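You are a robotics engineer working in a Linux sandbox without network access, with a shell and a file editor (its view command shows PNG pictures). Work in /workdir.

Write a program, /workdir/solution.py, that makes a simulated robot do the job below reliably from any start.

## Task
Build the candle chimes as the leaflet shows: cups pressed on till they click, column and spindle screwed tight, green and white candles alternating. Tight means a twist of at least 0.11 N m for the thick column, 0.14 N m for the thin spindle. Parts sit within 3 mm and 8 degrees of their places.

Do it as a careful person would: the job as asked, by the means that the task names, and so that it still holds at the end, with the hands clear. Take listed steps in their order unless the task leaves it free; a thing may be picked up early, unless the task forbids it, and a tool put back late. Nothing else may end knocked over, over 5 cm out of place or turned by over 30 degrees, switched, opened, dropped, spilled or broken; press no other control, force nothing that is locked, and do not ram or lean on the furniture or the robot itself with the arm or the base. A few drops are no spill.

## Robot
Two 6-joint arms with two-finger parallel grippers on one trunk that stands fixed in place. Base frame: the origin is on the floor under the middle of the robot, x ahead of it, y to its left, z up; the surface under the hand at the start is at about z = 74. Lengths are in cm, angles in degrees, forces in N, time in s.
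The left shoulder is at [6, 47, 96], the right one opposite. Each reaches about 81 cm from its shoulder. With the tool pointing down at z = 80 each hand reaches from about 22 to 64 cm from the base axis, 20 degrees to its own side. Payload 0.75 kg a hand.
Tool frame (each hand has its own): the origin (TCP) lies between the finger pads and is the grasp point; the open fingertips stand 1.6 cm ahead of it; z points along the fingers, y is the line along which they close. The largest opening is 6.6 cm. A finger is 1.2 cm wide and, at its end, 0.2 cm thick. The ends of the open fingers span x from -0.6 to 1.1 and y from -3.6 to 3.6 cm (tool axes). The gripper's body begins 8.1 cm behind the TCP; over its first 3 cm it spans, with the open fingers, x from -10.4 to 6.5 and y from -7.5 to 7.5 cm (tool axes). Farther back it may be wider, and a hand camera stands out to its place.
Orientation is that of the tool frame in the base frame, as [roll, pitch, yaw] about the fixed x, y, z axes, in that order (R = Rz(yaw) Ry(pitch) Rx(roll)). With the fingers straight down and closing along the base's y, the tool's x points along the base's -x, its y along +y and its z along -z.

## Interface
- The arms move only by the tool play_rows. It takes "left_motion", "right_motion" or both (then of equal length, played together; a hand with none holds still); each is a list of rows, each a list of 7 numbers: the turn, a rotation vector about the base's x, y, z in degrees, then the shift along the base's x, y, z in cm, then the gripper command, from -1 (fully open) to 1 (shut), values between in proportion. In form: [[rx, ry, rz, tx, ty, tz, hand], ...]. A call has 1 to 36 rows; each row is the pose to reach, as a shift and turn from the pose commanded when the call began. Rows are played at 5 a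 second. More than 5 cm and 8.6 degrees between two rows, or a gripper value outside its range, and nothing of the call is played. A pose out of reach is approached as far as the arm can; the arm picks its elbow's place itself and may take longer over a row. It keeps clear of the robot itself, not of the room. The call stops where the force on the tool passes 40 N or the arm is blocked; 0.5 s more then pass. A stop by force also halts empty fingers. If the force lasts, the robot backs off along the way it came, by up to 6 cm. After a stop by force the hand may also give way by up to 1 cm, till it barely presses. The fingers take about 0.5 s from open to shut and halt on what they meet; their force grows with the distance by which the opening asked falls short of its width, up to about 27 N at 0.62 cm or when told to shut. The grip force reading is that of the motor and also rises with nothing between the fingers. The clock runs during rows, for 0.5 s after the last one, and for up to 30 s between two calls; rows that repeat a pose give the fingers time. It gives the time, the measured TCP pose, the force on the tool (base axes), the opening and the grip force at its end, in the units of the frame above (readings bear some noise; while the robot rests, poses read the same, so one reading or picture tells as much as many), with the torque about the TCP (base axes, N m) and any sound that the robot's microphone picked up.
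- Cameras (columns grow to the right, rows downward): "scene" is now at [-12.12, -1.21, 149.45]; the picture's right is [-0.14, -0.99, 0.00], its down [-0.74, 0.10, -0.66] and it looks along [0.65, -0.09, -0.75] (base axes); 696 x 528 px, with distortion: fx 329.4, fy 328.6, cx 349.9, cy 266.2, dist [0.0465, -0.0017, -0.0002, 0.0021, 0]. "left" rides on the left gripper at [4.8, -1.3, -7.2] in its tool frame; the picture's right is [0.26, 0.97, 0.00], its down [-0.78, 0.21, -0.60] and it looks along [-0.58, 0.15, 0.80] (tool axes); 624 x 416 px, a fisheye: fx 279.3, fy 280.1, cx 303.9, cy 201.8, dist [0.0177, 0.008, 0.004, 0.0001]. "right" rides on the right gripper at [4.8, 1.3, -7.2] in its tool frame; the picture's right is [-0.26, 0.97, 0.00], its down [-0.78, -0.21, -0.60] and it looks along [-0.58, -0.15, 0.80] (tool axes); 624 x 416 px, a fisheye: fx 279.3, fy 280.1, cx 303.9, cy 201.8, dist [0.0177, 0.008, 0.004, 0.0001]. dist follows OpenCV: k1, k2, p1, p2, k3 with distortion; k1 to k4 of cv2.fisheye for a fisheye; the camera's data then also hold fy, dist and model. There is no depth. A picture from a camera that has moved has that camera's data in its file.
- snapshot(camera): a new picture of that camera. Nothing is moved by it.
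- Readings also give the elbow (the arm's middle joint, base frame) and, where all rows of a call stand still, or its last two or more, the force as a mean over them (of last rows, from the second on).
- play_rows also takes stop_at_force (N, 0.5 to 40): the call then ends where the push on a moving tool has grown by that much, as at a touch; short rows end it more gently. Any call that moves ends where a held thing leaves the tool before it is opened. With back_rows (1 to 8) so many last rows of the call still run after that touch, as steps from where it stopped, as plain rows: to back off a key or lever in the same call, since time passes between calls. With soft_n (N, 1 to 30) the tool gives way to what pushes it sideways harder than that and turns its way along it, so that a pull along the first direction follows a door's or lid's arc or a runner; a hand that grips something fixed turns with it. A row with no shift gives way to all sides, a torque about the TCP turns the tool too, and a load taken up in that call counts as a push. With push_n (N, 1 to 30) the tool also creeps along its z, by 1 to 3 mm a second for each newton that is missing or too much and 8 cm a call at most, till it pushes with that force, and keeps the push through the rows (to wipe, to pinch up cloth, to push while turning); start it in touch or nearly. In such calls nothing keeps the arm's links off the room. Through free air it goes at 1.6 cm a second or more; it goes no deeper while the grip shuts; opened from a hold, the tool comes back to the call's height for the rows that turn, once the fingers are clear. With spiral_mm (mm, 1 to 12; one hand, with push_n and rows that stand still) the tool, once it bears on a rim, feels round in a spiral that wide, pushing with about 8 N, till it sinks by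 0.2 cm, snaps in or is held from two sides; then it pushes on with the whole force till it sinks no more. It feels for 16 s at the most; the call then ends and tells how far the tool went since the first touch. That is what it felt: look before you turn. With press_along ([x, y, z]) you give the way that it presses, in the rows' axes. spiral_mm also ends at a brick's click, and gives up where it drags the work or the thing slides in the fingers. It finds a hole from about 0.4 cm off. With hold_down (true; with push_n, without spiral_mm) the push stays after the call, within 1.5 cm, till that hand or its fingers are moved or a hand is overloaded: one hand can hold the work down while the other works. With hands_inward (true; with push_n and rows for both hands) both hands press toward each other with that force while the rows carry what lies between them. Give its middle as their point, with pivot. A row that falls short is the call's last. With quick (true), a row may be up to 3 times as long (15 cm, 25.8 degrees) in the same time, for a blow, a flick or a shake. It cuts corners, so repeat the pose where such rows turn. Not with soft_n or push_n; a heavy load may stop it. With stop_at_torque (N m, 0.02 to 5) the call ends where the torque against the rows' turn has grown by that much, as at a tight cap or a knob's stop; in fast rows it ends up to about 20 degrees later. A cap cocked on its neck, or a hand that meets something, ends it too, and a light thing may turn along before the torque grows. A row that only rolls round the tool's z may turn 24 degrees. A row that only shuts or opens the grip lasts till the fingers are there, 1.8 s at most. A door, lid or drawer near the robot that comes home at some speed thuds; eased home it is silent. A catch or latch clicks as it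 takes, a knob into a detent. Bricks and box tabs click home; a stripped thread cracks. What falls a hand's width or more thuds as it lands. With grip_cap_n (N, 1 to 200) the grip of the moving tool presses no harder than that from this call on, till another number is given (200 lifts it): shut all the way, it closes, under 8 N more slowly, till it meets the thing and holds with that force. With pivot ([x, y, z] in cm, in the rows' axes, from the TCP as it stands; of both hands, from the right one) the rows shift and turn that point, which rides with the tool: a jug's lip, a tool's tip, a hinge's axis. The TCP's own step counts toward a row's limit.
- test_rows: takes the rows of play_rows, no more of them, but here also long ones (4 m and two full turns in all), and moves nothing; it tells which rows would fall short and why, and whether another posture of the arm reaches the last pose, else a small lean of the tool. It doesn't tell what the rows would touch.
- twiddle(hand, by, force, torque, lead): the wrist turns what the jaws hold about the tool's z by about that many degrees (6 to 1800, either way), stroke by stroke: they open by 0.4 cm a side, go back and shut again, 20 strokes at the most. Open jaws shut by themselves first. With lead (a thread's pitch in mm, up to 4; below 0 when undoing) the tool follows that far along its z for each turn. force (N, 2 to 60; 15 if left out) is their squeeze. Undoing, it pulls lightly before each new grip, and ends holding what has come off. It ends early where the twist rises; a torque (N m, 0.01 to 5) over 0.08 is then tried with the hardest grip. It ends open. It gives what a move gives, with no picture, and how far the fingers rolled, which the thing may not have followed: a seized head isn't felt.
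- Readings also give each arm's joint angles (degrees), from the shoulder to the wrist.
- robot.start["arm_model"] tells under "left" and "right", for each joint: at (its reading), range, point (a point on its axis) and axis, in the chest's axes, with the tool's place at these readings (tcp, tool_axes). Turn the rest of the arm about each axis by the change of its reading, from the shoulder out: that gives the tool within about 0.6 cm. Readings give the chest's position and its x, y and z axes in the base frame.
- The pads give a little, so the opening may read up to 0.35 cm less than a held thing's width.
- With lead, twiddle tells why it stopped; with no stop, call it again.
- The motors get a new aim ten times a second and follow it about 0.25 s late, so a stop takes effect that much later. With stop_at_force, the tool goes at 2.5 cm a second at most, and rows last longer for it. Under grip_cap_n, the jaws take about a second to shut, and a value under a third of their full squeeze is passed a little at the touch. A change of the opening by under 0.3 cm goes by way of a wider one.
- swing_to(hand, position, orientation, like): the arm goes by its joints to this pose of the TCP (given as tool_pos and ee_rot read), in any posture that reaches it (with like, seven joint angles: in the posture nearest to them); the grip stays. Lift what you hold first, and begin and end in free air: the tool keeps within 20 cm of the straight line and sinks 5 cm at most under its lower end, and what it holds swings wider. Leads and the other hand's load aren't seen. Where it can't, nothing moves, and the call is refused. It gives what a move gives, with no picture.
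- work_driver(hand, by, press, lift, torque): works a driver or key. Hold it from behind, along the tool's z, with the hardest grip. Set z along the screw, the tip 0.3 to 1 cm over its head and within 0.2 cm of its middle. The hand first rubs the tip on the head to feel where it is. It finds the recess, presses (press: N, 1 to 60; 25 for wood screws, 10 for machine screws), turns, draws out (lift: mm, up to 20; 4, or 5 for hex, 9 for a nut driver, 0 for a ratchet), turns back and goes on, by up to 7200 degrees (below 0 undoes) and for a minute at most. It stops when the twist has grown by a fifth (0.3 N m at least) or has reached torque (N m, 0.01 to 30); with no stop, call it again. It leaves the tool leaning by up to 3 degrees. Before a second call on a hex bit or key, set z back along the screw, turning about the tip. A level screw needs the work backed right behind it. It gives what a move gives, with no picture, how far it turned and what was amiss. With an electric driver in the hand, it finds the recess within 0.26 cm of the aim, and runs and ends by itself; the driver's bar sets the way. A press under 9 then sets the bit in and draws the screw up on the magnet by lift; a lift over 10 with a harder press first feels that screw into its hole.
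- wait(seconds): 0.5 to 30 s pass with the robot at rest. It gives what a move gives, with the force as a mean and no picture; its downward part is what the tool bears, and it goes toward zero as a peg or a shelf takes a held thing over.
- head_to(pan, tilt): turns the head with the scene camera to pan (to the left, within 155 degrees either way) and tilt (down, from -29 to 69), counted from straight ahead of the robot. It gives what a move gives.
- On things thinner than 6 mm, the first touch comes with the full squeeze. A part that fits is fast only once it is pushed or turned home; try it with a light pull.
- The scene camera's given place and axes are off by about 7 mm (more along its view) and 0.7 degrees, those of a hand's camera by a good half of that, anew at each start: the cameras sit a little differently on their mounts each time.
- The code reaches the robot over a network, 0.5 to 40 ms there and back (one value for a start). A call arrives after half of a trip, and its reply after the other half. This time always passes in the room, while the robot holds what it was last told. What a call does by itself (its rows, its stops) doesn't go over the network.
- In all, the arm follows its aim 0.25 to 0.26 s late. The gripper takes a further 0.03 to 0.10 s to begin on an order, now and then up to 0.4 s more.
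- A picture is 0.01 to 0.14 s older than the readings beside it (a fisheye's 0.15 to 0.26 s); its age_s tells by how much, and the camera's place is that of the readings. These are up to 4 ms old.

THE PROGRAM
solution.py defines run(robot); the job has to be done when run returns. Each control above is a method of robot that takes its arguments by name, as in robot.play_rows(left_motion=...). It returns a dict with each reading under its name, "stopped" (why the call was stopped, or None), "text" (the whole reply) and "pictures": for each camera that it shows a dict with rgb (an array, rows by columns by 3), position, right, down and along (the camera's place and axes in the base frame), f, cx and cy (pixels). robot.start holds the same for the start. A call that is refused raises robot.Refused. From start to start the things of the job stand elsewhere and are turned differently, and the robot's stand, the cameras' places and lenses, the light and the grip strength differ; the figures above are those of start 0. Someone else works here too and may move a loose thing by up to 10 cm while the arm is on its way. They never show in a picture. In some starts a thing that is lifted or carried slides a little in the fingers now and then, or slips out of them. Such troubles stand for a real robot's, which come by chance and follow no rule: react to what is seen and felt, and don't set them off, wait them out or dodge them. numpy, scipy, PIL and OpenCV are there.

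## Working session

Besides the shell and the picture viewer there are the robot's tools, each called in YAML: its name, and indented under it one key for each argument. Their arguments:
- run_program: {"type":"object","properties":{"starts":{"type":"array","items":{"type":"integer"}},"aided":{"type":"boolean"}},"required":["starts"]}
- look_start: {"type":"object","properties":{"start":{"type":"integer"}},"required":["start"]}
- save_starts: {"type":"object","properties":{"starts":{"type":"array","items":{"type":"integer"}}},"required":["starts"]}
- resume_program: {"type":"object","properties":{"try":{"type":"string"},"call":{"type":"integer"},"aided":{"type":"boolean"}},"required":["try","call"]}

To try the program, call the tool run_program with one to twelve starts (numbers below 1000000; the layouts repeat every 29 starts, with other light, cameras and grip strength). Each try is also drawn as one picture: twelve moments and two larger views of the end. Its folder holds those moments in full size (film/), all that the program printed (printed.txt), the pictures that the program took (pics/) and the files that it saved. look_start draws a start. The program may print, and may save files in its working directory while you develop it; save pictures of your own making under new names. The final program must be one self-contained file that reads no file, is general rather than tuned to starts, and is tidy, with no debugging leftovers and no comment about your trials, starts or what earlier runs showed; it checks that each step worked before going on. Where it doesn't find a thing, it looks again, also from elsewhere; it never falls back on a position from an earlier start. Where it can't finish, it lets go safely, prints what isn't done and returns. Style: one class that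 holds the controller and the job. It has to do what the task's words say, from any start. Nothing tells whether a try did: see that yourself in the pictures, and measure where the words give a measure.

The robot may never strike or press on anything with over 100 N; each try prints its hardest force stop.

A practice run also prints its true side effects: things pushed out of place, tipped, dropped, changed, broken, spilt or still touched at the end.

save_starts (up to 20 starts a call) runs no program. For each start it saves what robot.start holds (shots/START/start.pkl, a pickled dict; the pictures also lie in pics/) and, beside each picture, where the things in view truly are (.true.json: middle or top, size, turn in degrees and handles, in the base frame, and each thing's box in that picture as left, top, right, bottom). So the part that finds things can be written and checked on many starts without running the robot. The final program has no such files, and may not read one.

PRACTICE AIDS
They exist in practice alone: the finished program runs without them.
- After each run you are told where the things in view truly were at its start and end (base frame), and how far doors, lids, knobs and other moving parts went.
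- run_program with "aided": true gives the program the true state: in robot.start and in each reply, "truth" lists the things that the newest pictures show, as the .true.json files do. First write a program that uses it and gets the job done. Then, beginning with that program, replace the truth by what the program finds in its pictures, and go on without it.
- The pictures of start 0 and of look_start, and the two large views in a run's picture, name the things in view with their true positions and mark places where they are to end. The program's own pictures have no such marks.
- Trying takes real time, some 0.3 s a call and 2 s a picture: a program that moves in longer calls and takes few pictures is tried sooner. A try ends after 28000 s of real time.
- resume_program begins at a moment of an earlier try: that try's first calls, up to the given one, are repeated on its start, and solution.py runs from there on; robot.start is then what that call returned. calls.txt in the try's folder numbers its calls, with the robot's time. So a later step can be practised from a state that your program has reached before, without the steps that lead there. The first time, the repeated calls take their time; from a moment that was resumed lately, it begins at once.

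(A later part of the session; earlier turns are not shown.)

```bash
cd /workdir; d=$(ls -d runs/* | tail -1); cut -c1-170 $d/log.txt | sed 's/\[[^]]*\] //' | (head -24; echo; tail -22)
```

```text
4   fit ok  sc 0.78 sur 1.9 vis 0.95 t 0.11 foot est [33.2  -5.04 75.1 ] yaw -55.4 lean 0.0 | true [33.2, -5.0, 75.1] -56.0 0
4   fit ok  sc 0.57 sur 6.8 vis 0.63 t 0.03 bar est [ 35.13 -34.88  74.86] yaw 151.8 lean 0.0 | true [35.3, -34.7, 76.0] 148.0 13
4   fit ok  sc 0.45 sur 0.1 vis 0.79 t 0.03 striker est [ 49.6  -22.52  79.02] yaw -84.0 lean 0.0 | true [49.6, -22.8, 79.0] -84.0 1
4   fit ok  sc 0.65 sur 0.7 vis 0.77 t 0.02 candle est [35.6  13.63 77.6 ] yaw -112.0 lean 0.0 | true [35.8, 13.8, 77.6] -112.0 0
4   fit ok  sc 0.74 sur 0.9 vis 0.72 t 0.02 candle est [37.73 18.62 77.6 ] yaw -112.0 lean 0.0 | true [37.6, 18.4, 77.6] -112.0 0
4   fit ok  sc 0.60 sur 17.2 vis 0.57 t 0.08 finger
4   fit ok  sc 0.55 sur 22.0 vis 0.60 t 0.02 finger
6   fit ok  sc 0.68 sur 3.9 vis 0.83 t 0.05 foot est [33.34 -4.8  75.1 ] yaw -56.4 lean 0.0 | true [33.2, -5.0, 75.1] -56.0 0
6   fit ok  sc 0.46 sur 0.1 vis 0.77 t 0.02 candle est [35.7  13.62 77.6 ] yaw -112.0 lean 0.0 | true [35.8, 13.8, 77.6] -112.0 0
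6   fit BAD sc 0.21 sur 0.0 vis 0.67 t 0.02 candle est [37.75 18.6  77.6 ] yaw -112.0 lean 0.0 | true [37.6, 18.4, 77.6] -112.0 0
6   fit ok  sc 0.71 sur 4.0 vis 1.00 t 0.03 cup est [29.41 11.67 75.4 ] yaw 151.0 lean 0.0 | true [29.4, 11.6, 75.4] 151.0 0
6   fit ok  sc 0.73 sur 0.6 vis 1.00 t 0.03 cup est [21.26 12.21 75.4 ] yaw 22.0 lean 0.0 | true [21.3, 12.1, 75.4] 22.0 0
8   fit ok  sc 0.71 sur 9.2 vis 0.80 t 0.05 foot est [33.29 -4.88 75.1 ] yaw -56.2 lean 0.0 | true [33.2, -5.0, 75.1] -56.0 0
8   fit BAD sc 0.04 sur 0.4 vis 0.56 t 0.03 bar est [ 35.05 -35.03  74.86] yaw 151.4 lean 0.0 | true [35.3, -34.7, 76.0] 148.0 13
8   fit ok  sc 0.73 sur 0.2 vis 0.80 t 0.03 striker est [ 49.07 -16.6   79.02] yaw -83.8 lean 0.0 | true [49.0, -16.8, 79.0] -84.0 1
8   fit ok  sc 0.78 sur 0.2 vis 0.81 t 0.03 striker est [ 49.64 -22.64  79.02] yaw -83.9 lean 0.0 | true [49.6, -22.8, 79.0] -84.0 1
8   fit ok  sc 0.67 sur 0.0 vis 0.09 t 0.02 candle est [35.59 13.59 77.6 ] yaw -112.0 lean 0.0 | true [35.8, 13.8, 77.6] -112.0 0
8   fit ok  sc 0.51 sur 6.5 vis 1.00 t 0.03 bell est [ 26.04 -31.37  75.35] yaw -82.0 lean 0.0 | true [26.1, -31.4, 75.3] -82.0 0
8   fit ok  sc 0.36 sur 0.5 vis 0.50 t 0.03 bell est [ 23.15 -46.32  75.35] yaw -164.0 lean 0.0 | true [23.3, -46.2, 75.3] -164.0 0
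12   fit ok  sc 0.66 sur 0.6 vis 0.93 t 0.10 foot est [33.21 -4.84 75.1 ] yaw -56.5 lean 0.0 | true [33.2, -5.0, 75.1] -56.0 0
12   fit ok  sc 0.50 sur 4.0 vis 0.80 t 0.03 candle est [35.65 13.8  77.6 ] yaw -112.0 lean 0.0 | true [35.8, 13.8, 77.6] -112.0 0
12   fit ok  sc 0.67 sur 0.2 vis 0.80 t 0.03 striker est [ 49.   -16.69  79.02] yaw -83.7 lean 0.0 | true [49.0, -16.8, 79.0] -84.0 
12   fit ok  sc 0.75 sur 1.0 vis 0.77 t 0.03 candle est [37.62 18.5  77.6 ] yaw -112.0 lean 0.0 | true [37.6, 18.4, 77.6] -112.0 0
12   fit ok  sc 0.54 sur 0.1 vis 0.78 t 0.03 candle est [39.45 23.09 77.6 ] yaw -112.0 lean 0.0 | true [39.5, 23.0, 77.6] -112.0 0

3 sur 0.3 vis 0.53 t 0.03 striker est [ 49.01 -16.7   79.02] yaw -84.1 lean 0.0 | true [49.0, -16.8, 79.0] -84.0 
16   fit ok  sc 0.82 sur 0.3 vis 0.34 t 0.02 cup est [21.3 12.2 75.4] yaw 22.0 lean 0.0 | true [21.3, 12.1, 75.4] 22.0 0
CKPT 16  31.8
20   fit ok  sc 0.78 sur 0.7 vis 0.78 t 0.03 candle est [37.58 18.49 77.6 ] yaw -112.0 lean 0.0 | true [37.6, 18.4, 77.6] -112.0 0
20   fit ok  sc 0.68 sur 0.4 vis 0.78 t 0.02 candle est [39.42 23.09 77.6 ] yaw -112.0 lean 0.0 | true [39.5, 23.0, 77.6] -112.0 0
20   fit ok  sc 0.73 sur 0.5 vis 1.00 t 0.02 cup est [29.35 11.71 75.4 ] yaw 151.0 lean 0.0 | true [29.4, 11.6, 75.4] 151.0 0
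20   fit ok  sc 0.84 sur 0.1 vis 0.46 t 0.02 cup est [21.28 12.2  75.4 ] yaw 22.0 lean 0.0 | true [21.3, 12.1, 75.4] 22.0 0
30   fit ok  sc 0.80 sur 0.4 vis 0.08 t 0.04 candle est [35.65 13.86 77.6 ] yaw -112.0 lean 0.0 | true [35.8, 13.8, 77.6] -112.0 0
30   fit ok  sc 0.79 sur 0.2 vis 0.78 t 0.02 candle est [37.58 18.49 77.6 ] yaw -112.0 lean 0.0 | true [37.6, 18.4, 77.6] -112.0 0
30   fit ok  sc 0.65 sur 0.5 vis 0.69 t 0.04 cup est [29.37 11.79 78.21] yaw 151.0 lean 0.3 | true [29.4, 11.7, 78.2] 149.0 0
30   fit ok  sc 0.82 sur 0.1 vis 0.46 t 0.02 cup est [21.28 12.19 75.4 ] yaw 22.0 lean 0.0 | true [21.3, 12.1, 75.4] 22.0 0
CKPT 30  50.4
```

```bash
cd /workdir && ls && ls dev src runs && wc -l src/*.py dev/*.py && cat solution.py && cat dev/build.sh
```

```text
dev
m.png
pics
runs
shots
solution.py
src
start0
dev:
D.pkl
W.pkl
__pycache__
ba.py
build.sh
cam.py
exp.py
harness.py
lib.py
main.py
mont.py
par.json
shapes.py
t1.py
t2.py
t3.py
t4.py
t5.py
t6.py
t7.py
track.py

runs:
003_start0
004_start0
005_start0
006_start1
006_start6
007_start1
007_start6
008_start19
008_start5
009_start18

src:
a_head.py
b_filter.py
c_motion.py
   404 src/a_head.py
   175 src/b_filter.py
   100 src/c_motion.py
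    48 dev/ba.py
    23 dev/cam.py
    44 dev/exp.py
    62 dev/harness.py
    76 dev/lib.py
   679 dev/main.py
    18 dev/mont.py
    49 dev/shapes.py
    41 dev/t1.py
    36 dev/t2.py
    16 dev/t3.py
    34 dev/t4.py
    18 dev/t5.py
    12 dev/t6.py
    39 dev/t7.py
    84 dev/track.py
  1958 total
import sys; sys.path.insert(0,'/workdir/dev')
from exp import *
def run(robot):
    s=X(robot)
    try:
        L,R=s.arms; s.seed()
        for a in s.arms: s.swing(a,s.joints_for(a,tool([32,-47*a.side,98],0)))
        s.calib(R); s.park(R); s.calib(L); s.ckpt(); print(s.robot.n)
        foot=s.of('foot')[0]; print(s.cmp(foot))
        cup=s.of('cup')[2]
        s.pick(L,cup,3.05,4.2); s.ckpt(); print(s.robot.n)
    finally: s.finish()
cd /workdir; cat src/*.py > dev/main.py
```

```bash
cd /workdir && cat src/a_head.py
```

```text
"""Builds the candle chimes with two arms.

Every part has a shape model that is fitted to the edges in the pictures. One Kalman filter holds
the poses of the parts together with the errors of the arms and cameras, so each look also
calibrates the robot. Lengths are in cm and angles in degrees; a pose is a 4 x 4 matrix.
"""
import itertools
from types import SimpleNamespace

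import cv2
import numpy as np

TABLE = 74.0
EX, EY, EZ = np.eye(3)

# The arms.
UPPER_ARM, FOREARM, HAND = np.array([5.95, 0.0, 30.0]), 30.0, 19.975
REACH = 59.4
JOINT_LOW = np.array([-120.0, -60.0, 6.0, -100.0, 10.0, -171.0])
JOINT_HIGH = np.array([120.0, 68.0, 165.0, 100.0, 122.0, 171.0])
FULL_OPENING = 6.6
# Sections of a finger in tool axes: z, least and greatest x, least and greatest y from its pad.
FINGER = np.array([[-8.1, -1.7, 2.0, 0.7, 2.5], [-6.2, -1.7, 1.95, 0.7, 2.53],
                   [-5.4, -1.65, 2.77, 0.62, 2.51], [-4.75, -1.6, 2.68, 0.57, 2.51],
                   [-4.0, -1.55, 1.95, 0.51, 2.44], [-0.85, -0.92, 1.32, 0.22, 1.08],
                   [1.48, -0.16, 0.83, 0.0, 0.12]])

# The chimes.
PEG_RADIUS, PIN_RADIUS, EYELET_RADIUS = 5.22, 4.5, 6.83


def unit(v):
    return v / np.maximum(np.linalg.norm(v, axis=-1, keepdims=True), 1e-9)


def pose(shift=(0, 0, 0), turn=(0, 0, 0)):
    """The pose with this origin and this rotation vector."""
    matrix = np.eye(4)
    matrix[:3, :3] = cv2.Rodrigues(np.radians(np.asarray(turn, float)))[0]
    matrix[:3, 3] = shift
    return matrix


def spin(axis, angle):
    return pose(turn=axis * angle)


def turn_of(matrix):
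    return np.degrees(cv2.Rodrigues(matrix[:3, :3].copy())[0].ravel())


def inverse(matrix):
    result = np.eye(4)
    result[:3, :3] = matrix[:3, :3].T
    result[:3, 3] = -matrix[:3, 3] @ matrix[:3, :3]
    return result


def carry(matrix, points):
    return points @ matrix[:3, :3].T + matrix[:3, 3]


def nudged(matrix, twist):
    """Turns a pose about its own origin by twist[:3] and shifts it by twist[3:]."""
    result = pose(turn=twist[:3]) @ matrix
    result[:3, 3] = matrix[:3, 3] + twist[3:]
    return result


def twist_between(start, end):
    return np.r_[turn_of(end @ inverse(start)), end[:3, 3] - start[:3, 3]]


def raised(matrix, height):
    return pose(EZ * height) @ matrix


def heading(vector):
    return np.degrees(np.arctan2(vector[1], vector[0]))


def lean(matrix):
    return np.degrees(np.arccos(np.clip(matrix[2, 2], -1, 1)))


def link_poses(side, joints):
    """Poses of the six joints and of the tool from the shoulder; side is 1 for the right arm."""
    axes = (EZ * side, EY, EY, EZ * side, EY, EZ * side)
    links = (EZ * 0, EZ * 0, UPPER_ARM, EZ * 20, EZ * (FOREARM - 20), EZ * 10.5)
    poses = [np.eye(4)]
    for axis, link, angle in zip(axes, links, joints):
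        poses.append(poses[-1] @ pose(link, axis * angle))
    return poses[1:] + [poses[-1] @ pose(EZ * (HAND - 10.5))]


def solve_joints(side, tool):
    """Joint angles, elbow up, for a tool pose from the shoulder; stretched if it is too far."""
    wrist = tool[:3, 3] - HAND * tool[:3, 2]
    span, upper = np.linalg.norm(wrist), np.linalg.norm(UPPER_ARM)
    slope = heading((wrist[2], np.hypot(*wrist[:2])))
    cosines = [(upper ** 2 + span ** 2 - FOREARM ** 2) / (2 * upper * span),
               (FOREARM ** 2 + span ** 2 - upper ** 2) / (2 * FOREARM * span)]
    above, below = np.degrees(np.arccos(np.clip(cosines, -1, 1)))
    above += heading(UPPER_ARM[::-2])
    rest = spin(EY, -slope - below) @ spin(EZ, -heading(wrist)) @ tool
    return np.array([side * heading(wrist), slope - above, above + below,
                     side * heading(rest[:2, 2]), lean(rest),
                     side * heading((-rest[2, 0], rest[2, 1]))])


def weight_torques(joints):
    """Roughly what the arm's own weight puts on each joint, in N m."""
    _, shoulder, elbow, roll, wrist, _ = np.radians(joints)
    slope = shoulder + elbow
    hand = 0.7 * (np.sin(slope) * np.cos(wrist) + np.cos(slope) * np.cos(roll) * np.sin(wrist))
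    forearm = hand + 3.53 * np.sin(slope)
    return np.array([0, forearm + 6.18 * np.sin(shoulder + 0.196), forearm, 0, hand, 0])


def loft(rings, step=0.22):
    """A solid through rings of corners: points along its edges, and its convex slices."""
    rings = np.array(rings, float)
    nexts, corners = np.roll(rings, -1, 1), rings.shape[1]
    faces = unit(np.cross(nexts[1:] - rings[:-1], rings[1:] - nexts[:-1]))
    start, end, face_a, face_b = (np.concatenate(pair).reshape(-1, 3) for pair in (
        (rings[1:-1], rings[:-1]), (nexts[1:-1], rings[1:]),
        (faces[:-1], faces), (faces[1:], np.roll(faces, 1, 1))))
    count = np.maximum(1, np.round(np.linalg.norm(end - start, axis=1) / step)).astype(int)
    edge = np.repeat(np.arange(len(start)), count)
    along = ((end - start) / count[:, None])[edge]
    place = np.arange(len(edge)) - (np.cumsum(count) - count)[edge] + 0.5
    middles = rings.mean(1)
    axis = unit(np.cross(rings - middles[:, None], nexts - middles[:, None]).sum((0, 1)))
    sides, slices = np.arange(16) * corners // 16, []
    for k in np.flatnonzero(np.diff(middles @ axis) > 0.01):
        normals = faces[k, sides]
        depth = (normals * (rings[k, sides] - middles[k])).sum(1) * (0.975 if corners > 4 else 1)
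        slices.append(np.r_[np.c_[normals, normals @ middles[k] + depth - 0.03],
                            [[*axis, axis @ middles[k + 1] - 0.005],
                             [*-axis, -axis @ middles[k] - 0.005]]])
    return dict(points=start[edge] + along * place[:, None], along=along, face_a=face_a[edge],
                face_b=face_b[edge], slices=np.float32(slices).reshape(-1, 18, 4))


def lathe(profile, place=np.eye(4), corners=32, step=0.22):
    """A turned solid from (radius, height) pairs."""
    angle = np.arange(corners) * 2 * np.pi / corners
    return loft([carry(place, np.c_[r * np.cos(angle), r * np.sin(angle), np.full(corners, z)])
                 for r, z in profile], step)


def rod(radius, low, high, place, step=0.22):
    return lathe([(0, low), (radius, low), (radius, high), (0, high)], place, 16, step)


def prism(sections, place=np.eye(4), step=0.22):
    """A solid through rectangles (z, least x, greatest x, least y, greatest y)."""
    rings = np.array([[[a, c, z], [b, c, z], [b, d, z], [a, d, z]] for z, a, b, c, d in sections])
    caps = np.repeat(rings.mean(1, keepdims=True), 4, 1)
    return loft(carry(place, np.r_[caps[:1], rings, caps[-1:]]), step)


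def box(length, width, height, place=np.eye(4), step=0.4):
    return prism([(z, -length / 2, length / 2, -width / 2, width / 2) for z in (0, height)],
                 place, step)


def shape(*solids):
    result = SimpleNamespace(**{key: np.concatenate([s[key] for s in solids]) for key in solids[0]})
    points = result.points
    result.crease = (result.face_a * result.face_b).sum(1) < 0.89
    result.middle = (points.max(0) + points.min(0)) / 2
    result.radius = np.linalg.norm(points - result.middle, axis=1).max()
    result.cloud = points[np.unique(np.round(points / 0.6), axis=0, return_index=True)[1]]
    return result


SHAPES = {
    "foot": shape(
        lathe([(0, 0), (8, 0), (8, 0.52), (7.8, 0.75), (1.6, 0.78)], corners=96, step=0.9),
        lathe([(1.7, 0.78), (1.6, 0.78), (1.22, 1.38), (0.27, 1.38), (0.27, 2.2), (0, 2.2)]),
        *[lathe([(0.24, 0.78), (0.24, 1.54), (0, 1.54)], spin(EZ, a) @ pose(EX * PEG_RADIUS), 16)
          for a in range(45, 360, 90)]),
    "cup": shape(lathe([(0, 0), (0.92, 0), (0.92, 0.72), (1.45, 1.18), (1.45, 1.28), (1.07, 1.28),
                        (1.08, 2.8), (0.79, 2.8), (0.62, 2.6)])),
    "column": shape(lathe([(0, 0), (1.13, 0), (1.13, 1.06), (0.66, 1.69), (1.05, 2.5),
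                           (1.05, 4.53), (0.61, 5.67), (1.1, 5.88), (1.1, 6.2), (0.29, 6.2),
                           (0.29, 7.45), (0.12, 7.6), (0, 7.6)])),
    "bar": shape(
        box(10.8, 1.79, 0.5, step=0.22), lathe([(0.6, 0.5), (0.38, 0.5), (0.38, 0)], corners=16),
        *[lathe([(0.5, 0.5), (0.27, 0.5), (0.27, 1.72), (0, 1.72)], pose(EX * x), 16)
          for x in (-PIN_RADIUS, PIN_RADIUS)]),
    "spindle": shape(lathe([(0, 0), (1.09, 0), (1.09, 1.98), (0.38, 2.6), (0.38, 6.1), (0.8, 6.1),
                            (0.8, 6.4), (0.25, 6.4), (0.25, 8.38), (0, 8.6)])),
    "bell": shape(lathe([(0, 0), (1.71, 0), (1.46, 1.48), (0.87, 1.96), (0.3, 2.25), (0.3, 2.44),
                         (0.2, 2.7), (0, 2.7)])),
    "candle": shape(lathe([(0, 0), (0.59, 0), (0.59, 5.6), (0.21, 6.2), (0, 6.2)])),
    "wheel": shape(
        lathe([(0, 0), (0.88, 0), (0.88, 3.4), (0.27, 3.4), (0.27, 3)]),
        rod(0.19, -6.2, 6.2, pose(EZ * 0.23, EY * 90), 0.4),
        *[lathe([(0, 0.03), (0.68, 0.03), (0.68, 0.89), (0.38, 0.89), (0.2, 0.7)], pose(EX * x), 16)
          for x in (-EYELET_RADIUS, EYELET_RADIUS)],
        *[prism([(z, -0.03, 0.03, -y, y) for z, y in ((0.7, 0.25), (5.13, 1.4), (5.85, 0.59))],
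                pose(EZ * 0.77, EZ * (22.5 + a)) @ spin(EX, 22.2) @ spin(EY, 90), 0.4)
          for a in range(0, 360, 45)]),
    "striker": shape(
        lathe([(0, 0), (0.18, 0), (0.18, 6.15), (0.59, 6.15), (0.59, 6.38), (0.18, 6.38),
               (0.18, 7.6)], corners=16),
        *[rod(0.61, -0.26, 0.26, pose((x, 0, z), EX * 90))
          for x, z in ((-0.62, 7.54), (0.62, 7.54), (0, 8.43))]),
    "rack": shape(box(18.2, 3.2, 1.87)),
    "block": shape(box(10.0, 4.0, 3.45)),
    "finger": shape(prism(FINGER, step=0.15)),
    "thumb": shape(prism(FINGER[:, [0, 1, 2, 4, 3]] * [1, 1, 1, -1, -1], step=0.15)),
}


def project(view, points):
    """Pixels of points given in the base frame."""
    x, y, z = carry(inverse(view.pose), points).T
    k = view.dist
    if view.fisheye:
        across = np.maximum(np.hypot(x, y), 1e-9)
        angle = np.arctan2(across, z)
        scale = angle * np.polyval([k[3], k[2], k[1], k[0], 1], angle ** 2) / across
        x, y = x * scale, y * scale
    else:
        x, y = x / z, y / z
        square = x * x + y * y
        scale = np.polyval([k[4], k[1], k[0], 1], square) + 2 * (k[2] * y + k[3] * x)
        x, y = x * scale + k[3] * square, y * scale + k[2] * square
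    return np.stack([x, y], -1) * view.focal + view.centre


def on_level(view, pixels, height):
    """Where the lines of sight through these pixels meet a level plane."""
    undistort = cv2.fisheye.undistortPoints if view.fisheye else cv2.undistortPoints
    flat = ((np.asarray(pixels, float) - view.centre) / view.focal).reshape(-1, 1, 2)
    flat = undistort(np.ascontiguousarray(flat), np.eye(3), view.dist).reshape(-1, 2)
    rays = np.c_[flat, np.ones(len(flat))] @ view.pose[:3, :3].T
    length = (height - view.pose[2, 3]) / np.minimum(rays[:, 2], -1e-3)
    return view.pose[:3, 3] + rays * length[:, None]


def in_frame(view, points):
    pixels = project(view, points)
    inside = ((pixels > 3) & (pixels < np.array(view.rgb.shape[1::-1]) - 4)).all(1)
    if view.fisheye:
        inside &= np.linalg.norm(pixels - view.centre, axis=1) < 1.1 * view.focal[0]
    return inside & ((points - view.pose[:3, 3]) @ view.pose[:3, 2] > 0)


def hidden(view, points, solids):
    """Which points lie behind one of the (shape, pose) pairs."""
    result = np.zeros(len(points), bool)
    for solid, place in solids:
        back = inverse(place)
        local, eye = np.float32(carry(back, points)), np.float32(carry(back, view.pose[:3, 3]))
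        sight = eye - local
        nearest = np.clip(((solid.middle - local) * sight).sum(1) / (sight ** 2).sum(1), 0, 1)
        miss = np.linalg.norm(local + nearest[:, None] * sight - solid.middle, axis=1)
        near = np.flatnonzero(~result & (miss < solid.radius))
        if len(near):
            normals, depths = solid.slices[..., :3], solid.slices[..., 3]
            here = (local[near] @ normals.reshape(-1, 3).T).reshape(len(near), -1, 18) - depths
            there = normals @ eye - depths
            crossing = here / (here - there + np.float32(1e-9))
            enter = np.where(here > 0, np.where(there > 0, 9, crossing), 0).max(2)
            leave = np.where((there > 0) & (here <= 0), crossing, 1).min(2)
            result[near] = (enter < leave).any(1)
    return result


def outline(view, solid, place, others=()):
    """The edges of a shape that show in a view, or None if too few do."""
    sight = carry(inverse(place), view.pose[:3, 3]) - solid.points
    front_a, front_b = (solid.face_a * sight).sum(1) > 0, (solid.face_b * sight).sum(1) > 0
    index = np.flatnonzero((front_a != front_b) | (solid.crease & front_a))
    index = index[~hidden(view, carry(place, solid.points[index]), [(solid, place)])]
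    total = len(index)
    index = index[in_frame(view, carry(place, solid.points[index]))]
    index = index[~hidden(view, carry(place, solid.points[index]), others)]
    if len(index) < 8:
        return None
    points, rim = solid.points[index], (front_a != front_b)[index]
    pixels = project(view, carry(place, points))
    tangent = (project(view, carry(place, points + 0.1 * solid.along[index])) - pixels) * 10
    outward = project(view, carry(place, points + 0.02 * (solid.face_a + solid.face_b)[index]))
    normals = unit(tangent)[:, ::-1] * [1, -1]
    normals *= np.where(((outward - pixels) * normals).sum(1) < 0, -1, 1)[:, None]
    weights = np.minimum(np.linalg.norm(tangent, axis=1), 8) * np.where(rim, 0.2, 0.1)
    return SimpleNamespace(points=points, pixels=pixels, normals=normals, weights=weights,
                           rim=rim, share=len(index) / total)


def sample(image, pixels):
    return cv2.remap(image, np.float32(pixels), None, cv2.INTER_LINEAR)


def slopes(view, pixels, normals, blur):
    """How fast the colour changes across and along an edge, for rows of pixels."""
    if blur not in view.slopes:
        mix = np.float32([[0.3, 0.59, 0.11], [0.4, 0.4, -0.8], [0.8, -0.8, 0]])
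        smooth = cv2.GaussianBlur(cv2.transform(np.float32(view.rgb), mix), (0, 0), 0.6 * blur)
        view.slopes[blur] = [cv2.Sobel(smooth, -1, x, 1 - x, scale=blur ** 0.7 / 8) for x in (1, 0)]
    by_x, by_y = (sample(image, pixels) for image in view.slopes[blur])
    x, y = np.float32(normals.T[:, :, None, None])
    return (np.sqrt(np.einsum("ijk,ijk->ij", slope, slope))
            for slope in (by_x * x + by_y * y, by_x * y - by_y * x))


def pixel_motion(view, points, place):
    """The pixels of a shape's points, and how they move with each of the six parts of a twist."""
    world = carry(place, points)
    pixels = project(view, world)
    by_shift = np.stack([project(view, world + 1e-3 * e) - pixels for e in np.eye(3)], 2) * 1e3
    by_turn = np.radians(np.cross((world - place[:3, 3])[:, None], by_shift))
    return pixels, np.concatenate([by_turn, by_shift], 2)


def likely_twists(view, edges, place, spread, count):
    """Tries a grid over the twists that the covariance allows; gives the best and its pitch."""
    pick = np.searchsorted(np.cumsum(edges.weights), np.linspace(0, edges.weights.sum(), 102)[1:-1])
    pixels, motion = pixel_motion(view, edges.points[pick], place)
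    normals = edges.normals[pick]
    root = np.linalg.cholesky(spread + 1e-9 * np.eye(6))
    _, sizes, ways = np.linalg.svd(np.einsum("ni,nij->nj", normals, motion) @ root / 10, False)
    if sizes[0] < 0.9:
        return [np.zeros(6)], 1.5
    pitch = 1.5
    while np.prod(2 * np.floor(3 * sizes / pitch) + 1) > 5000:
        pitch *= 1.1
    grid = np.meshgrid(*[np.arange(-n, n + 1) * pitch / max(size, 1e-6)
                         for n, size in zip(np.floor(3 * sizes / pitch), sizes)])
    grid = np.stack(grid, -1).reshape(-1, 6)
    grid = grid[(grid ** 2).sum(1) < 12]
    twists = grid @ ways @ root.T
    moved = pixels[:, None] + (motion @ twists.T).transpose(0, 2, 1)
    across, along = slopes(view, moved, normals, 2 if pitch < 2.5 else 4)
    score = ((across ** 2 - along ** 2) / (across ** 2 + along ** 2 + 40)).mean(0)
    score -= 0.004 * (grid ** 2).sum(1)
    best = []
    while len(best) < count and score.max() > (best[0][0] - 0.08 if best else -1):
        k = score.argmax()
        best.append((score[k], twists[k]))
        score[np.linalg.norm((grid - grid[k]) * sizes, axis=1) < 2.1 * pitch] = -9
    return [twist for _, twist in best], pitch


def nearest_edges(view, pixels, normals, width, room):
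    """For each point of an outline, how far the nearest edge in the picture is, and how clear."""
    steps = np.arange(-int(2.5 * width) - 2, int(2.5 * width) + 3)
    across, along = slopes(view, pixels[:, None] + normals[:, None] * steps[:, None], normals, 1)
    before, peak, after = across[:, :-2], across[:, 1:-1], across[:, 2:]
    bend = np.minimum(before - 2 * peak + after, -1e-6)
    offset = steps[1:-1] + np.clip(0.5 * (before - after) / bend, -0.5, 0.5)
    strength = np.maximum(peak - along[:, 1:-1], 0)
    clear = strength ** 2 / (strength ** 2 + 25) * (peak >= before) * (peak > after)
    clear *= (offset > room[0][:, None]) & (offset < room[1][:, None])
    best = np.argmax(clear * (1 + 0.15 * np.log1p(strength)) * np.exp(-(offset / width) ** 2 / 2), 1)
    rows = np.arange(len(pixels))
    return offset[rows, best], clear[rows, best]


def refine(view, solid, place, spread, others, twist, widths):
    """Pulls a shape onto the picture's edges, from a first twist and with narrowing reach."""
    for step, width in enumerate(widths):
        if step % 3 == 0:
            edges = outline(view, solid, nudged(place, twist), others)
            if edges is None:
                return None
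            normals, tangents = np.float32(edges.normals), np.float32(edges.normals[:, ::-1] * [1, -1])
            apart, aside = (way @ np.float32(edges.pixels.T) for way in (normals, tangents))
            apart, aside = apart - np.diag(apart)[:, None], aside - np.diag(aside)[:, None]
            beside = (abs(aside) < 3) & (abs(normals @ normals.T) > 0.85)
            inner = np.where(beside & (apart < -0.7), apart, -99).max(1)
            outer = np.where(beside & (apart > 0.7), apart, 99).min(1)
            weights = edges.weights * np.where(np.minimum(-inner, outer) < 2.8, 0.4 * (outer > 20), 1)
        pixels, motion = pixel_motion(view, edges.points, nudged(place, twist))
        slack = 2 * max(0, width - 1.5)
        offset, clear = nearest_edges(view, pixels, edges.normals, width,
                                      (inner / 2 - slack, outer / 2 + slack))
        rows = np.einsum("ni,nij->nj", edges.normals, motion)
        wanted = offset + rows @ twist
        for _ in range(3):
            trust = weights * clear / (1 + ((wanted - rows @ twist) / (0.6 * width)) ** 2)
            trust *= 2.0 / width ** 2
            information, pull = rows.T @ (rows * trust[:, None]), rows.T @ (trust * wanted)
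            twist = np.linalg.solve(np.eye(6) + spread @ information, spread @ pull)
    matched = weights @ (clear * (abs(wanted - rows @ twist) < 1.2))
    return SimpleNamespace(twist=twist, pose=nudged(place, twist), information=information,
                           pull=pull, score=matched / (weights.sum() + 1), edges=edges,
                           surprise=twist @ np.linalg.solve(spread + 1e-9 * np.eye(6), twist))


def fit_shape(view, solid, place, spread, others=(), tries=3):
    """The best fit of a shape near a pose whose error has this covariance; None if out of sight."""
    edges = outline(view, solid, place, others)
    if edges is None:
        return None
    twists, pitch = likely_twists(view, edges, place, spread, tries)
    widths = np.geomspace(1.5 * pitch, 1.2, 6 if pitch < 2.5 else 9)
    fits = [refine(view, solid, place, spread, others, twist, widths) for twist in twists]
    return max(filter(None, fits), key=lambda fit: fit.score - 0.003 * fit.surprise, default=None)
```

```bash
cd /workdir && cat src/b_filter.py src/c_motion.py
```

```text
class ChimesBuilder:
    """The robot's picture of the table, the control of its arms, and the steps of the leaflet."""

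    def __init__(self, robot):
        self.robot = robot
        self.reading = robot.start
        self.errors = np.zeros(0)
        self.covariance = np.zeros((0, 0))
        self.things = []
        self.head_slots = self.new_slots([0.6] * 3 + [0.7] * 3)
        self.arms = [self.new_arm("left", -1), self.new_arm("right", 1)]
        self.fixtures = np.array([(x, y, 83.5) for x in range(19, 5, -2) for y in range(-70, 71, 2)])

    # ---- The filter: errors of arms and cameras, poses of things ----

    def new_slots(self, deviations):
        first = len(self.errors)
        slots = np.arange(first, first + len(deviations))
        self.errors = np.pad(self.errors, (0, len(slots)))
        self.covariance = np.pad(self.covariance, (0, len(slots)))
        self.covariance[slots, slots] = np.square(deviations)
        return slots

    def forget(self, slots, deviations):
        self.covariance[slots, :] = self.covariance[:, slots] = 0
        self.covariance[slots, slots] = np.square(deviations)

    def new_arm(self, name, side):
        shoulder = np.add(self.reading["chest position"], self.reading["arm_model"][name]["point"][1])
        arm = SimpleNamespace(name=name, side=side, shoulder=pose(shoulder), aim=None,
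                              opening=FULL_OPENING, parked=False, trail=np.zeros((2, 6)))
        # Errors of the joints' zeros, their sag under load, the arm's stand, the camera's mount,
        # and a remainder at the tool that fades as the arm moves on.
        arm.deviations = np.r_[1.5, 0.7, 1.0, 3.0, 3.0, 3.0, 0, 0.04, 0.08, 0, 0.3, 0,
                               [0.4] * 3, [0.5] * 3, [0.3] * 3, [0.35] * 3, [0.15] * 3, [0.06] * 3]
        arm.slots = self.new_slots(arm.deviations)
        arm.mount = pose((4.81, 1.27 * side, -7.22))
        picture = self.robot.start["pictures"][name]
        arm.mount[:3, :3] = (inverse(self.read_pose(arm)) @ self.given_pose(picture))[:3, :3]
        return arm

    def new_thing(self, kind, place, deviations, colour=None):
        thing = SimpleNamespace(number=len(self.errors), kind=kind, shape=SHAPES[kind], colour=colour,
                                parent=None, local=place, slots=self.new_slots(deviations))
        self.things.append(thing)
        return thing

    def attach(self, thing, parent, place, deviations):
        """From now on the thing rides on this arm or thing (None: the table) at this pose."""
        thing.parent, thing.local = parent, inverse(self.where(parent)) @ place
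        self.forget(thing.slots, deviations)

    def loosen(self, thing, deviations):
        self.covariance[thing.slots, thing.slots] += np.square(deviations)

    def read_pose(self, arm):
        roll, pitch, yaw = self.reading[arm.name + "_ee_rot"]
        return pose(self.reading[arm.name + "_tool_pos"], EZ * yaw) @ spin(EY, pitch) @ spin(EX, roll)

    def read_joints(self, arm):
        return solve_joints(arm.side, inverse(arm.shoulder) @ self.read_pose(arm))

    @staticmethod
    def given_pose(picture):
        axes = np.array([picture["right"], picture["down"], picture["along"]], float).T
        return pose(picture["position"], turn_of(axes))

    def tool_pose(self, arm, joints, errors=None):
        """Where the tool truly is when the motors read these angles."""
        zeros, sag, stand, _, rest = (self.errors[arm.slots] if errors is None else errors).reshape(5, 6)
        tool = link_poses(arm.side, joints + zeros + sag * weight_torques(joints))[-1]
        return nudged(nudged(arm.shoulder, stand) @ tool, rest)

    def joints_for(self, arm, tool):
        """What the motors read when the tool truly is at this pose."""
        zeros, sag, stand, _, rest = self.errors[arm.slots].reshape(5, 6)
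        joints = solve_joints(arm.side, inverse(nudged(arm.shoulder, stand)) @ nudged(tool, -rest))
        return joints - zeros - sag * weight_torques(joints - zeros)

    def where(self, item):
        """The true pose of a thing or of an arm's tool."""
        if item is None:
            return np.eye(4)
        if hasattr(item, "side"):
            return self.tool_pose(item, self.read_joints(item))
        return self.where(item.parent) @ item.local

    def camera_pose(self, view, errors):
        if view.arm is None:
            return nudged(view.given, errors)
        return self.tool_pose(view.arm, view.joints, errors) @ nudged(view.arm.mount, errors[18:24])

    def sensitivity(self, function, slots, point):
        """How the twist about a point that rides on function(errors) follows each slot."""
        result = np.zeros((6, len(self.errors)))
        now = function(self.errors[slots])
        for slot, step in zip(slots, 0.02 * np.eye(len(slots))):
            change = function(self.errors[slots] + step) @ inverse(now)
            result[:, slot] = np.r_[turn_of(change), carry(change, point) - point] / 0.02
        return result

    def dependence(self, item, point):
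        """How the twist about a point that rides on a thing or tool follows each slot."""
        if item is None:
            return np.zeros((6, len(self.errors)))
        if hasattr(item, "side"):
            joints = self.read_joints(item)
            return self.sensitivity(lambda e: self.tool_pose(item, joints, e), item.slots, point)
        base = self.where(item.parent)
        own = self.sensitivity(lambda e: base @ nudged(item.local, e), item.slots, point)
        return own + self.dependence(item.parent, point)

    def look(self, arm=None):
        """A new picture from an arm's camera, or from the head's."""
        name = arm.name if arm else "scene"
        return self.view_of(self.robot.snapshot(camera=name)["pictures"][name], arm)

    def view_of(self, picture, arm):
        view = SimpleNamespace(
            arm=arm, rgb=picture["rgb"], given=self.given_pose(picture), slopes={},
            focal=np.array([picture["f"], picture["fy"]]), fisheye=picture["model"] == "fisheye",
            centre=np.array([picture["cx"], picture["cy"]]), dist=np.array(picture["dist"], float),
            slots=arm.slots if arm else self.head_slots, joints=arm and self.read_joints(arm))
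        view.pose = self.camera_pose(view, self.errors[view.slots])
        return view

    def fingers(self, arm, margin=0.0):
        result = []
        for kind, side in (("finger", 0.5), ("thumb", -0.5)):
            solid = SimpleNamespace(**vars(SHAPES[kind]))
            solid.slices = solid.slices + np.float32([0, 0, 0, margin])
            solid.crease = np.zeros_like(solid.crease)
            result.append((solid, self.where(arm) @ pose(EY * side * self.reading[arm.name + "_opening"])))
        return result

    def screens(self, view, but=None):
        """Everything that may hide something in a view."""
        solids = [(thing.shape, self.where(thing)) for thing in self.things if thing is not but]
        return solids + (self.fingers(view.arm, 0.11) if view.arm else [])

    def measure(self, view, item, solid, place, others, least, tries=3):
        """Fits a shape that rides on a thing or tool, and learns from the fit if it is good."""
        point = place[:3, 3]
        link = self.dependence(item, point) - self.sensitivity(
            lambda e: self.camera_pose(view, e), view.slots, point)
        middle = carry(place, solid.middle)
        sight = middle - view.pose[:3, 3]
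        noise, lever = np.diag([0.25 ** 2] * 3 + [0.01 ** 2 + 0.001 ** 2 * sight @ sight] * 3), np.eye(6)
        noise[3:, 3:] += np.outer(sight, sight) * (sight @ sight) * (0.001 / solid.radius) ** 2
        lever[3:, :3] = np.radians(np.cross(np.eye(3), point - middle).T)
        noise = lever @ noise @ lever.T
        spread = link @ self.covariance @ link.T + noise
        fit = fit_shape(view, solid, place, spread, others, tries)
        if fit:
            fit.good = fit.score > least and fit.surprise < 30
        if fit and fit.good:
            gain = self.covariance @ link.T @ np.linalg.inv(np.eye(6) + fit.information @ spread)
            self.errors += gain @ fit.pull
            self.covariance -= gain @ fit.information @ link @ self.covariance
            self.covariance = (self.covariance + self.covariance.T) / 2
            for thing in self.things:
                thing.local = nudged(thing.local, self.errors[thing.slots])
                self.errors[thing.slots] = 0
            view.pose = self.camera_pose(view, self.errors[view.slots])
        return fit

    def track(self, view, thing, least=0.35):
        return self.measure(view, thing, thing.shape, self.where(thing), self.screens(view, thing), least)

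    def track_fingers(self, view):
        for k in (0, 1):
            pair = self.fingers(view.arm)
            self.measure(view, view.arm, *pair[k], [pair[1 - k]], 0.4)

    # ---- Moving the arms ----

    @staticmethod
    def trail(arm, joints, way):
        """How far weight and friction keep the joints from their aim; way is -1, 0 or 1 for each."""
        load = weight_torques(joints)
        sag = np.array([0, 0.13, 0, 0, 0.03, 0]) + np.array([0, 0.167, 0.09, 0, 0.3, 0]) * load
        drag = np.array([0.16, 0.51, 0.15, 0.2, 0.22, 0.16]) + np.array([0, 0.083, 0.09, 0, 0, 0]) * abs(load)
        share = (np.asarray(way) + 1) / 2
        return sag - drag * way + arm.trail[0] * (1 - share) + arm.trail[1] * share

    def fade(self, arm, before):
        """What was learnt about the tool's error at one posture counts for less at another."""
        keep = np.exp(-np.abs(self.read_joints(arm) - before).sum() / 60)
        slots = arm.slots[-6:]
        self.errors[slots] *= keep
        self.covariance[slots, :] *= keep
        self.covariance[:, slots] *= keep
        self.covariance[slots, slots] += (1.1 - keep ** 2) * arm.deviations[-6:] ** 2

    def play(self, arm, aims, **options):
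        """Sends joint aims as rows; tells whether they were all played."""
        before, aims = self.read_joints(arm), list(aims)
        arm.parked = False
        while aims:
            origin = link_poses(arm.side, arm.aim)[-1]
            count = 1
            while count < min(36, len(aims)) and np.abs(aims[count] - arm.aim)[[0, 3, 5]].sum() < 165:
                count += 1
            rows = [[*twist_between(origin, link_poses(arm.side, aim)[-1]).tolist(),
                     1 - 2 * arm.opening / FULL_OPENING] for aim in aims[:count]]
            self.reading = self.robot.play_rows(**{arm.name + "_motion": rows}, **options)
            arm.aim, aims = aims[count - 1], aims[count:]
            if self.reading["stopped"] or "out of reach" in self.reading["text"]:
                joints = self.read_joints(arm)
                arm.aim, arm.in_step = joints - self.trail(arm, joints, 0), False
                self.fade(arm, before)
                return False
        self.fade(arm, before)
        return True

    def swing(self, arm, joints):
        """Goes to an aim given outright, so that later rows count from a known pose."""
        aim = joints - self.trail(arm, joints, 0)
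        tool = arm.shoulder @ link_poses(arm.side, aim)[-1]
        angles = [heading(tool[2, :0:-1][1:]), -np.degrees(np.arcsin(tool[2, 0])), heading(tool[:2, 0])]
        self.reading = self.robot.swing_to(hand=arm.name, position=tool[:3, 3].tolist(),
                                           orientation=[float(a) for a in angles],
                                           like=np.insert(aim, 2, 0).tolist())
        arm.aim, arm.in_step = aim, True

    def follow(self, arm, path, free=True, rest=2, **options):
        """Leads the joints along a path with their friction made up for, then lets them rest."""
        path = np.array([self.read_joints(arm), *path])
        steps = np.diff(path, axis=0)
        ways = np.clip(steps * len(steps) / 0.08, -1, 1)
        aims = [joints - self.trail(arm, joints, way) for joints, way in zip(path, [ways[0], *ways])]
        if np.abs(steps[0]).max() > 3:
            del aims[0]
        done = self.play(arm, self.in_rows(arm, aims + aims[-1:] * rest), **options)
        if done and free and rest:
            miss = np.clip(self.read_joints(arm) - path[-1], -0.5, 0.5)
            for row, way in enumerate((-1, 1)):
                arm.trail[row] += 0.25 * miss * (way * steps[-3:].sum(0) > 0.6) * (ways[-1] == way)
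        return done

    @staticmethod
    def in_rows(arm, aims):
        """Puts more aims between those that are too far apart for one row."""
        result = [arm.aim]
        for aim in aims:
            last = result[-1]
            step = twist_between(link_poses(arm.side, last)[-1], link_poses(arm.side, aim)[-1])
            limit = 8.3 if np.abs(aim - last)[:5].max() > 1e-6 else 23.5
            count = int(max(np.linalg.norm(step[:3]) / limit, np.linalg.norm(step[3:]) / 4.8)) + 1
            result += [last + (aim - last) * (k + 1) / count for k in range(count)]
        return result[1:]

    def line(self, arm, goal, pace=1.0, **options):
        """Moves the tool straight to a true pose, by pace cm a row."""
        start = self.where(arm)
        twist = twist_between(start, goal)
        count = int(max(np.linalg.norm(twist[3:]) / pace, np.linalg.norm(twist[:3]) / 5)) + 1
        return self.follow(arm, [self.joints_for(arm, nudged(start, twist * (k + 1) / count))
                                 for k in range(count)], **options)

    def settle(self, arm, goal, within=0.06, tries=5, pace=1.0):
        """Repeats a move until the tool has come to rest close to the goal."""
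        for _ in range(tries):
            miss = twist_between(self.where(arm), goal)
            if np.linalg.norm(miss * [0.05, 0.05, 0.05, 1, 1, 0.5]) < within:
                break
            self.line(arm, goal, pace, rest=1)

    def grip(self, arm, opening, rows=2, **options):
        arm.opening = opening
        joints = self.read_joints(arm)
        self.play(arm, [joints - self.trail(arm, joints, 0)] * rows, **options)
        return self.reading[arm.name + "_opening"]
```

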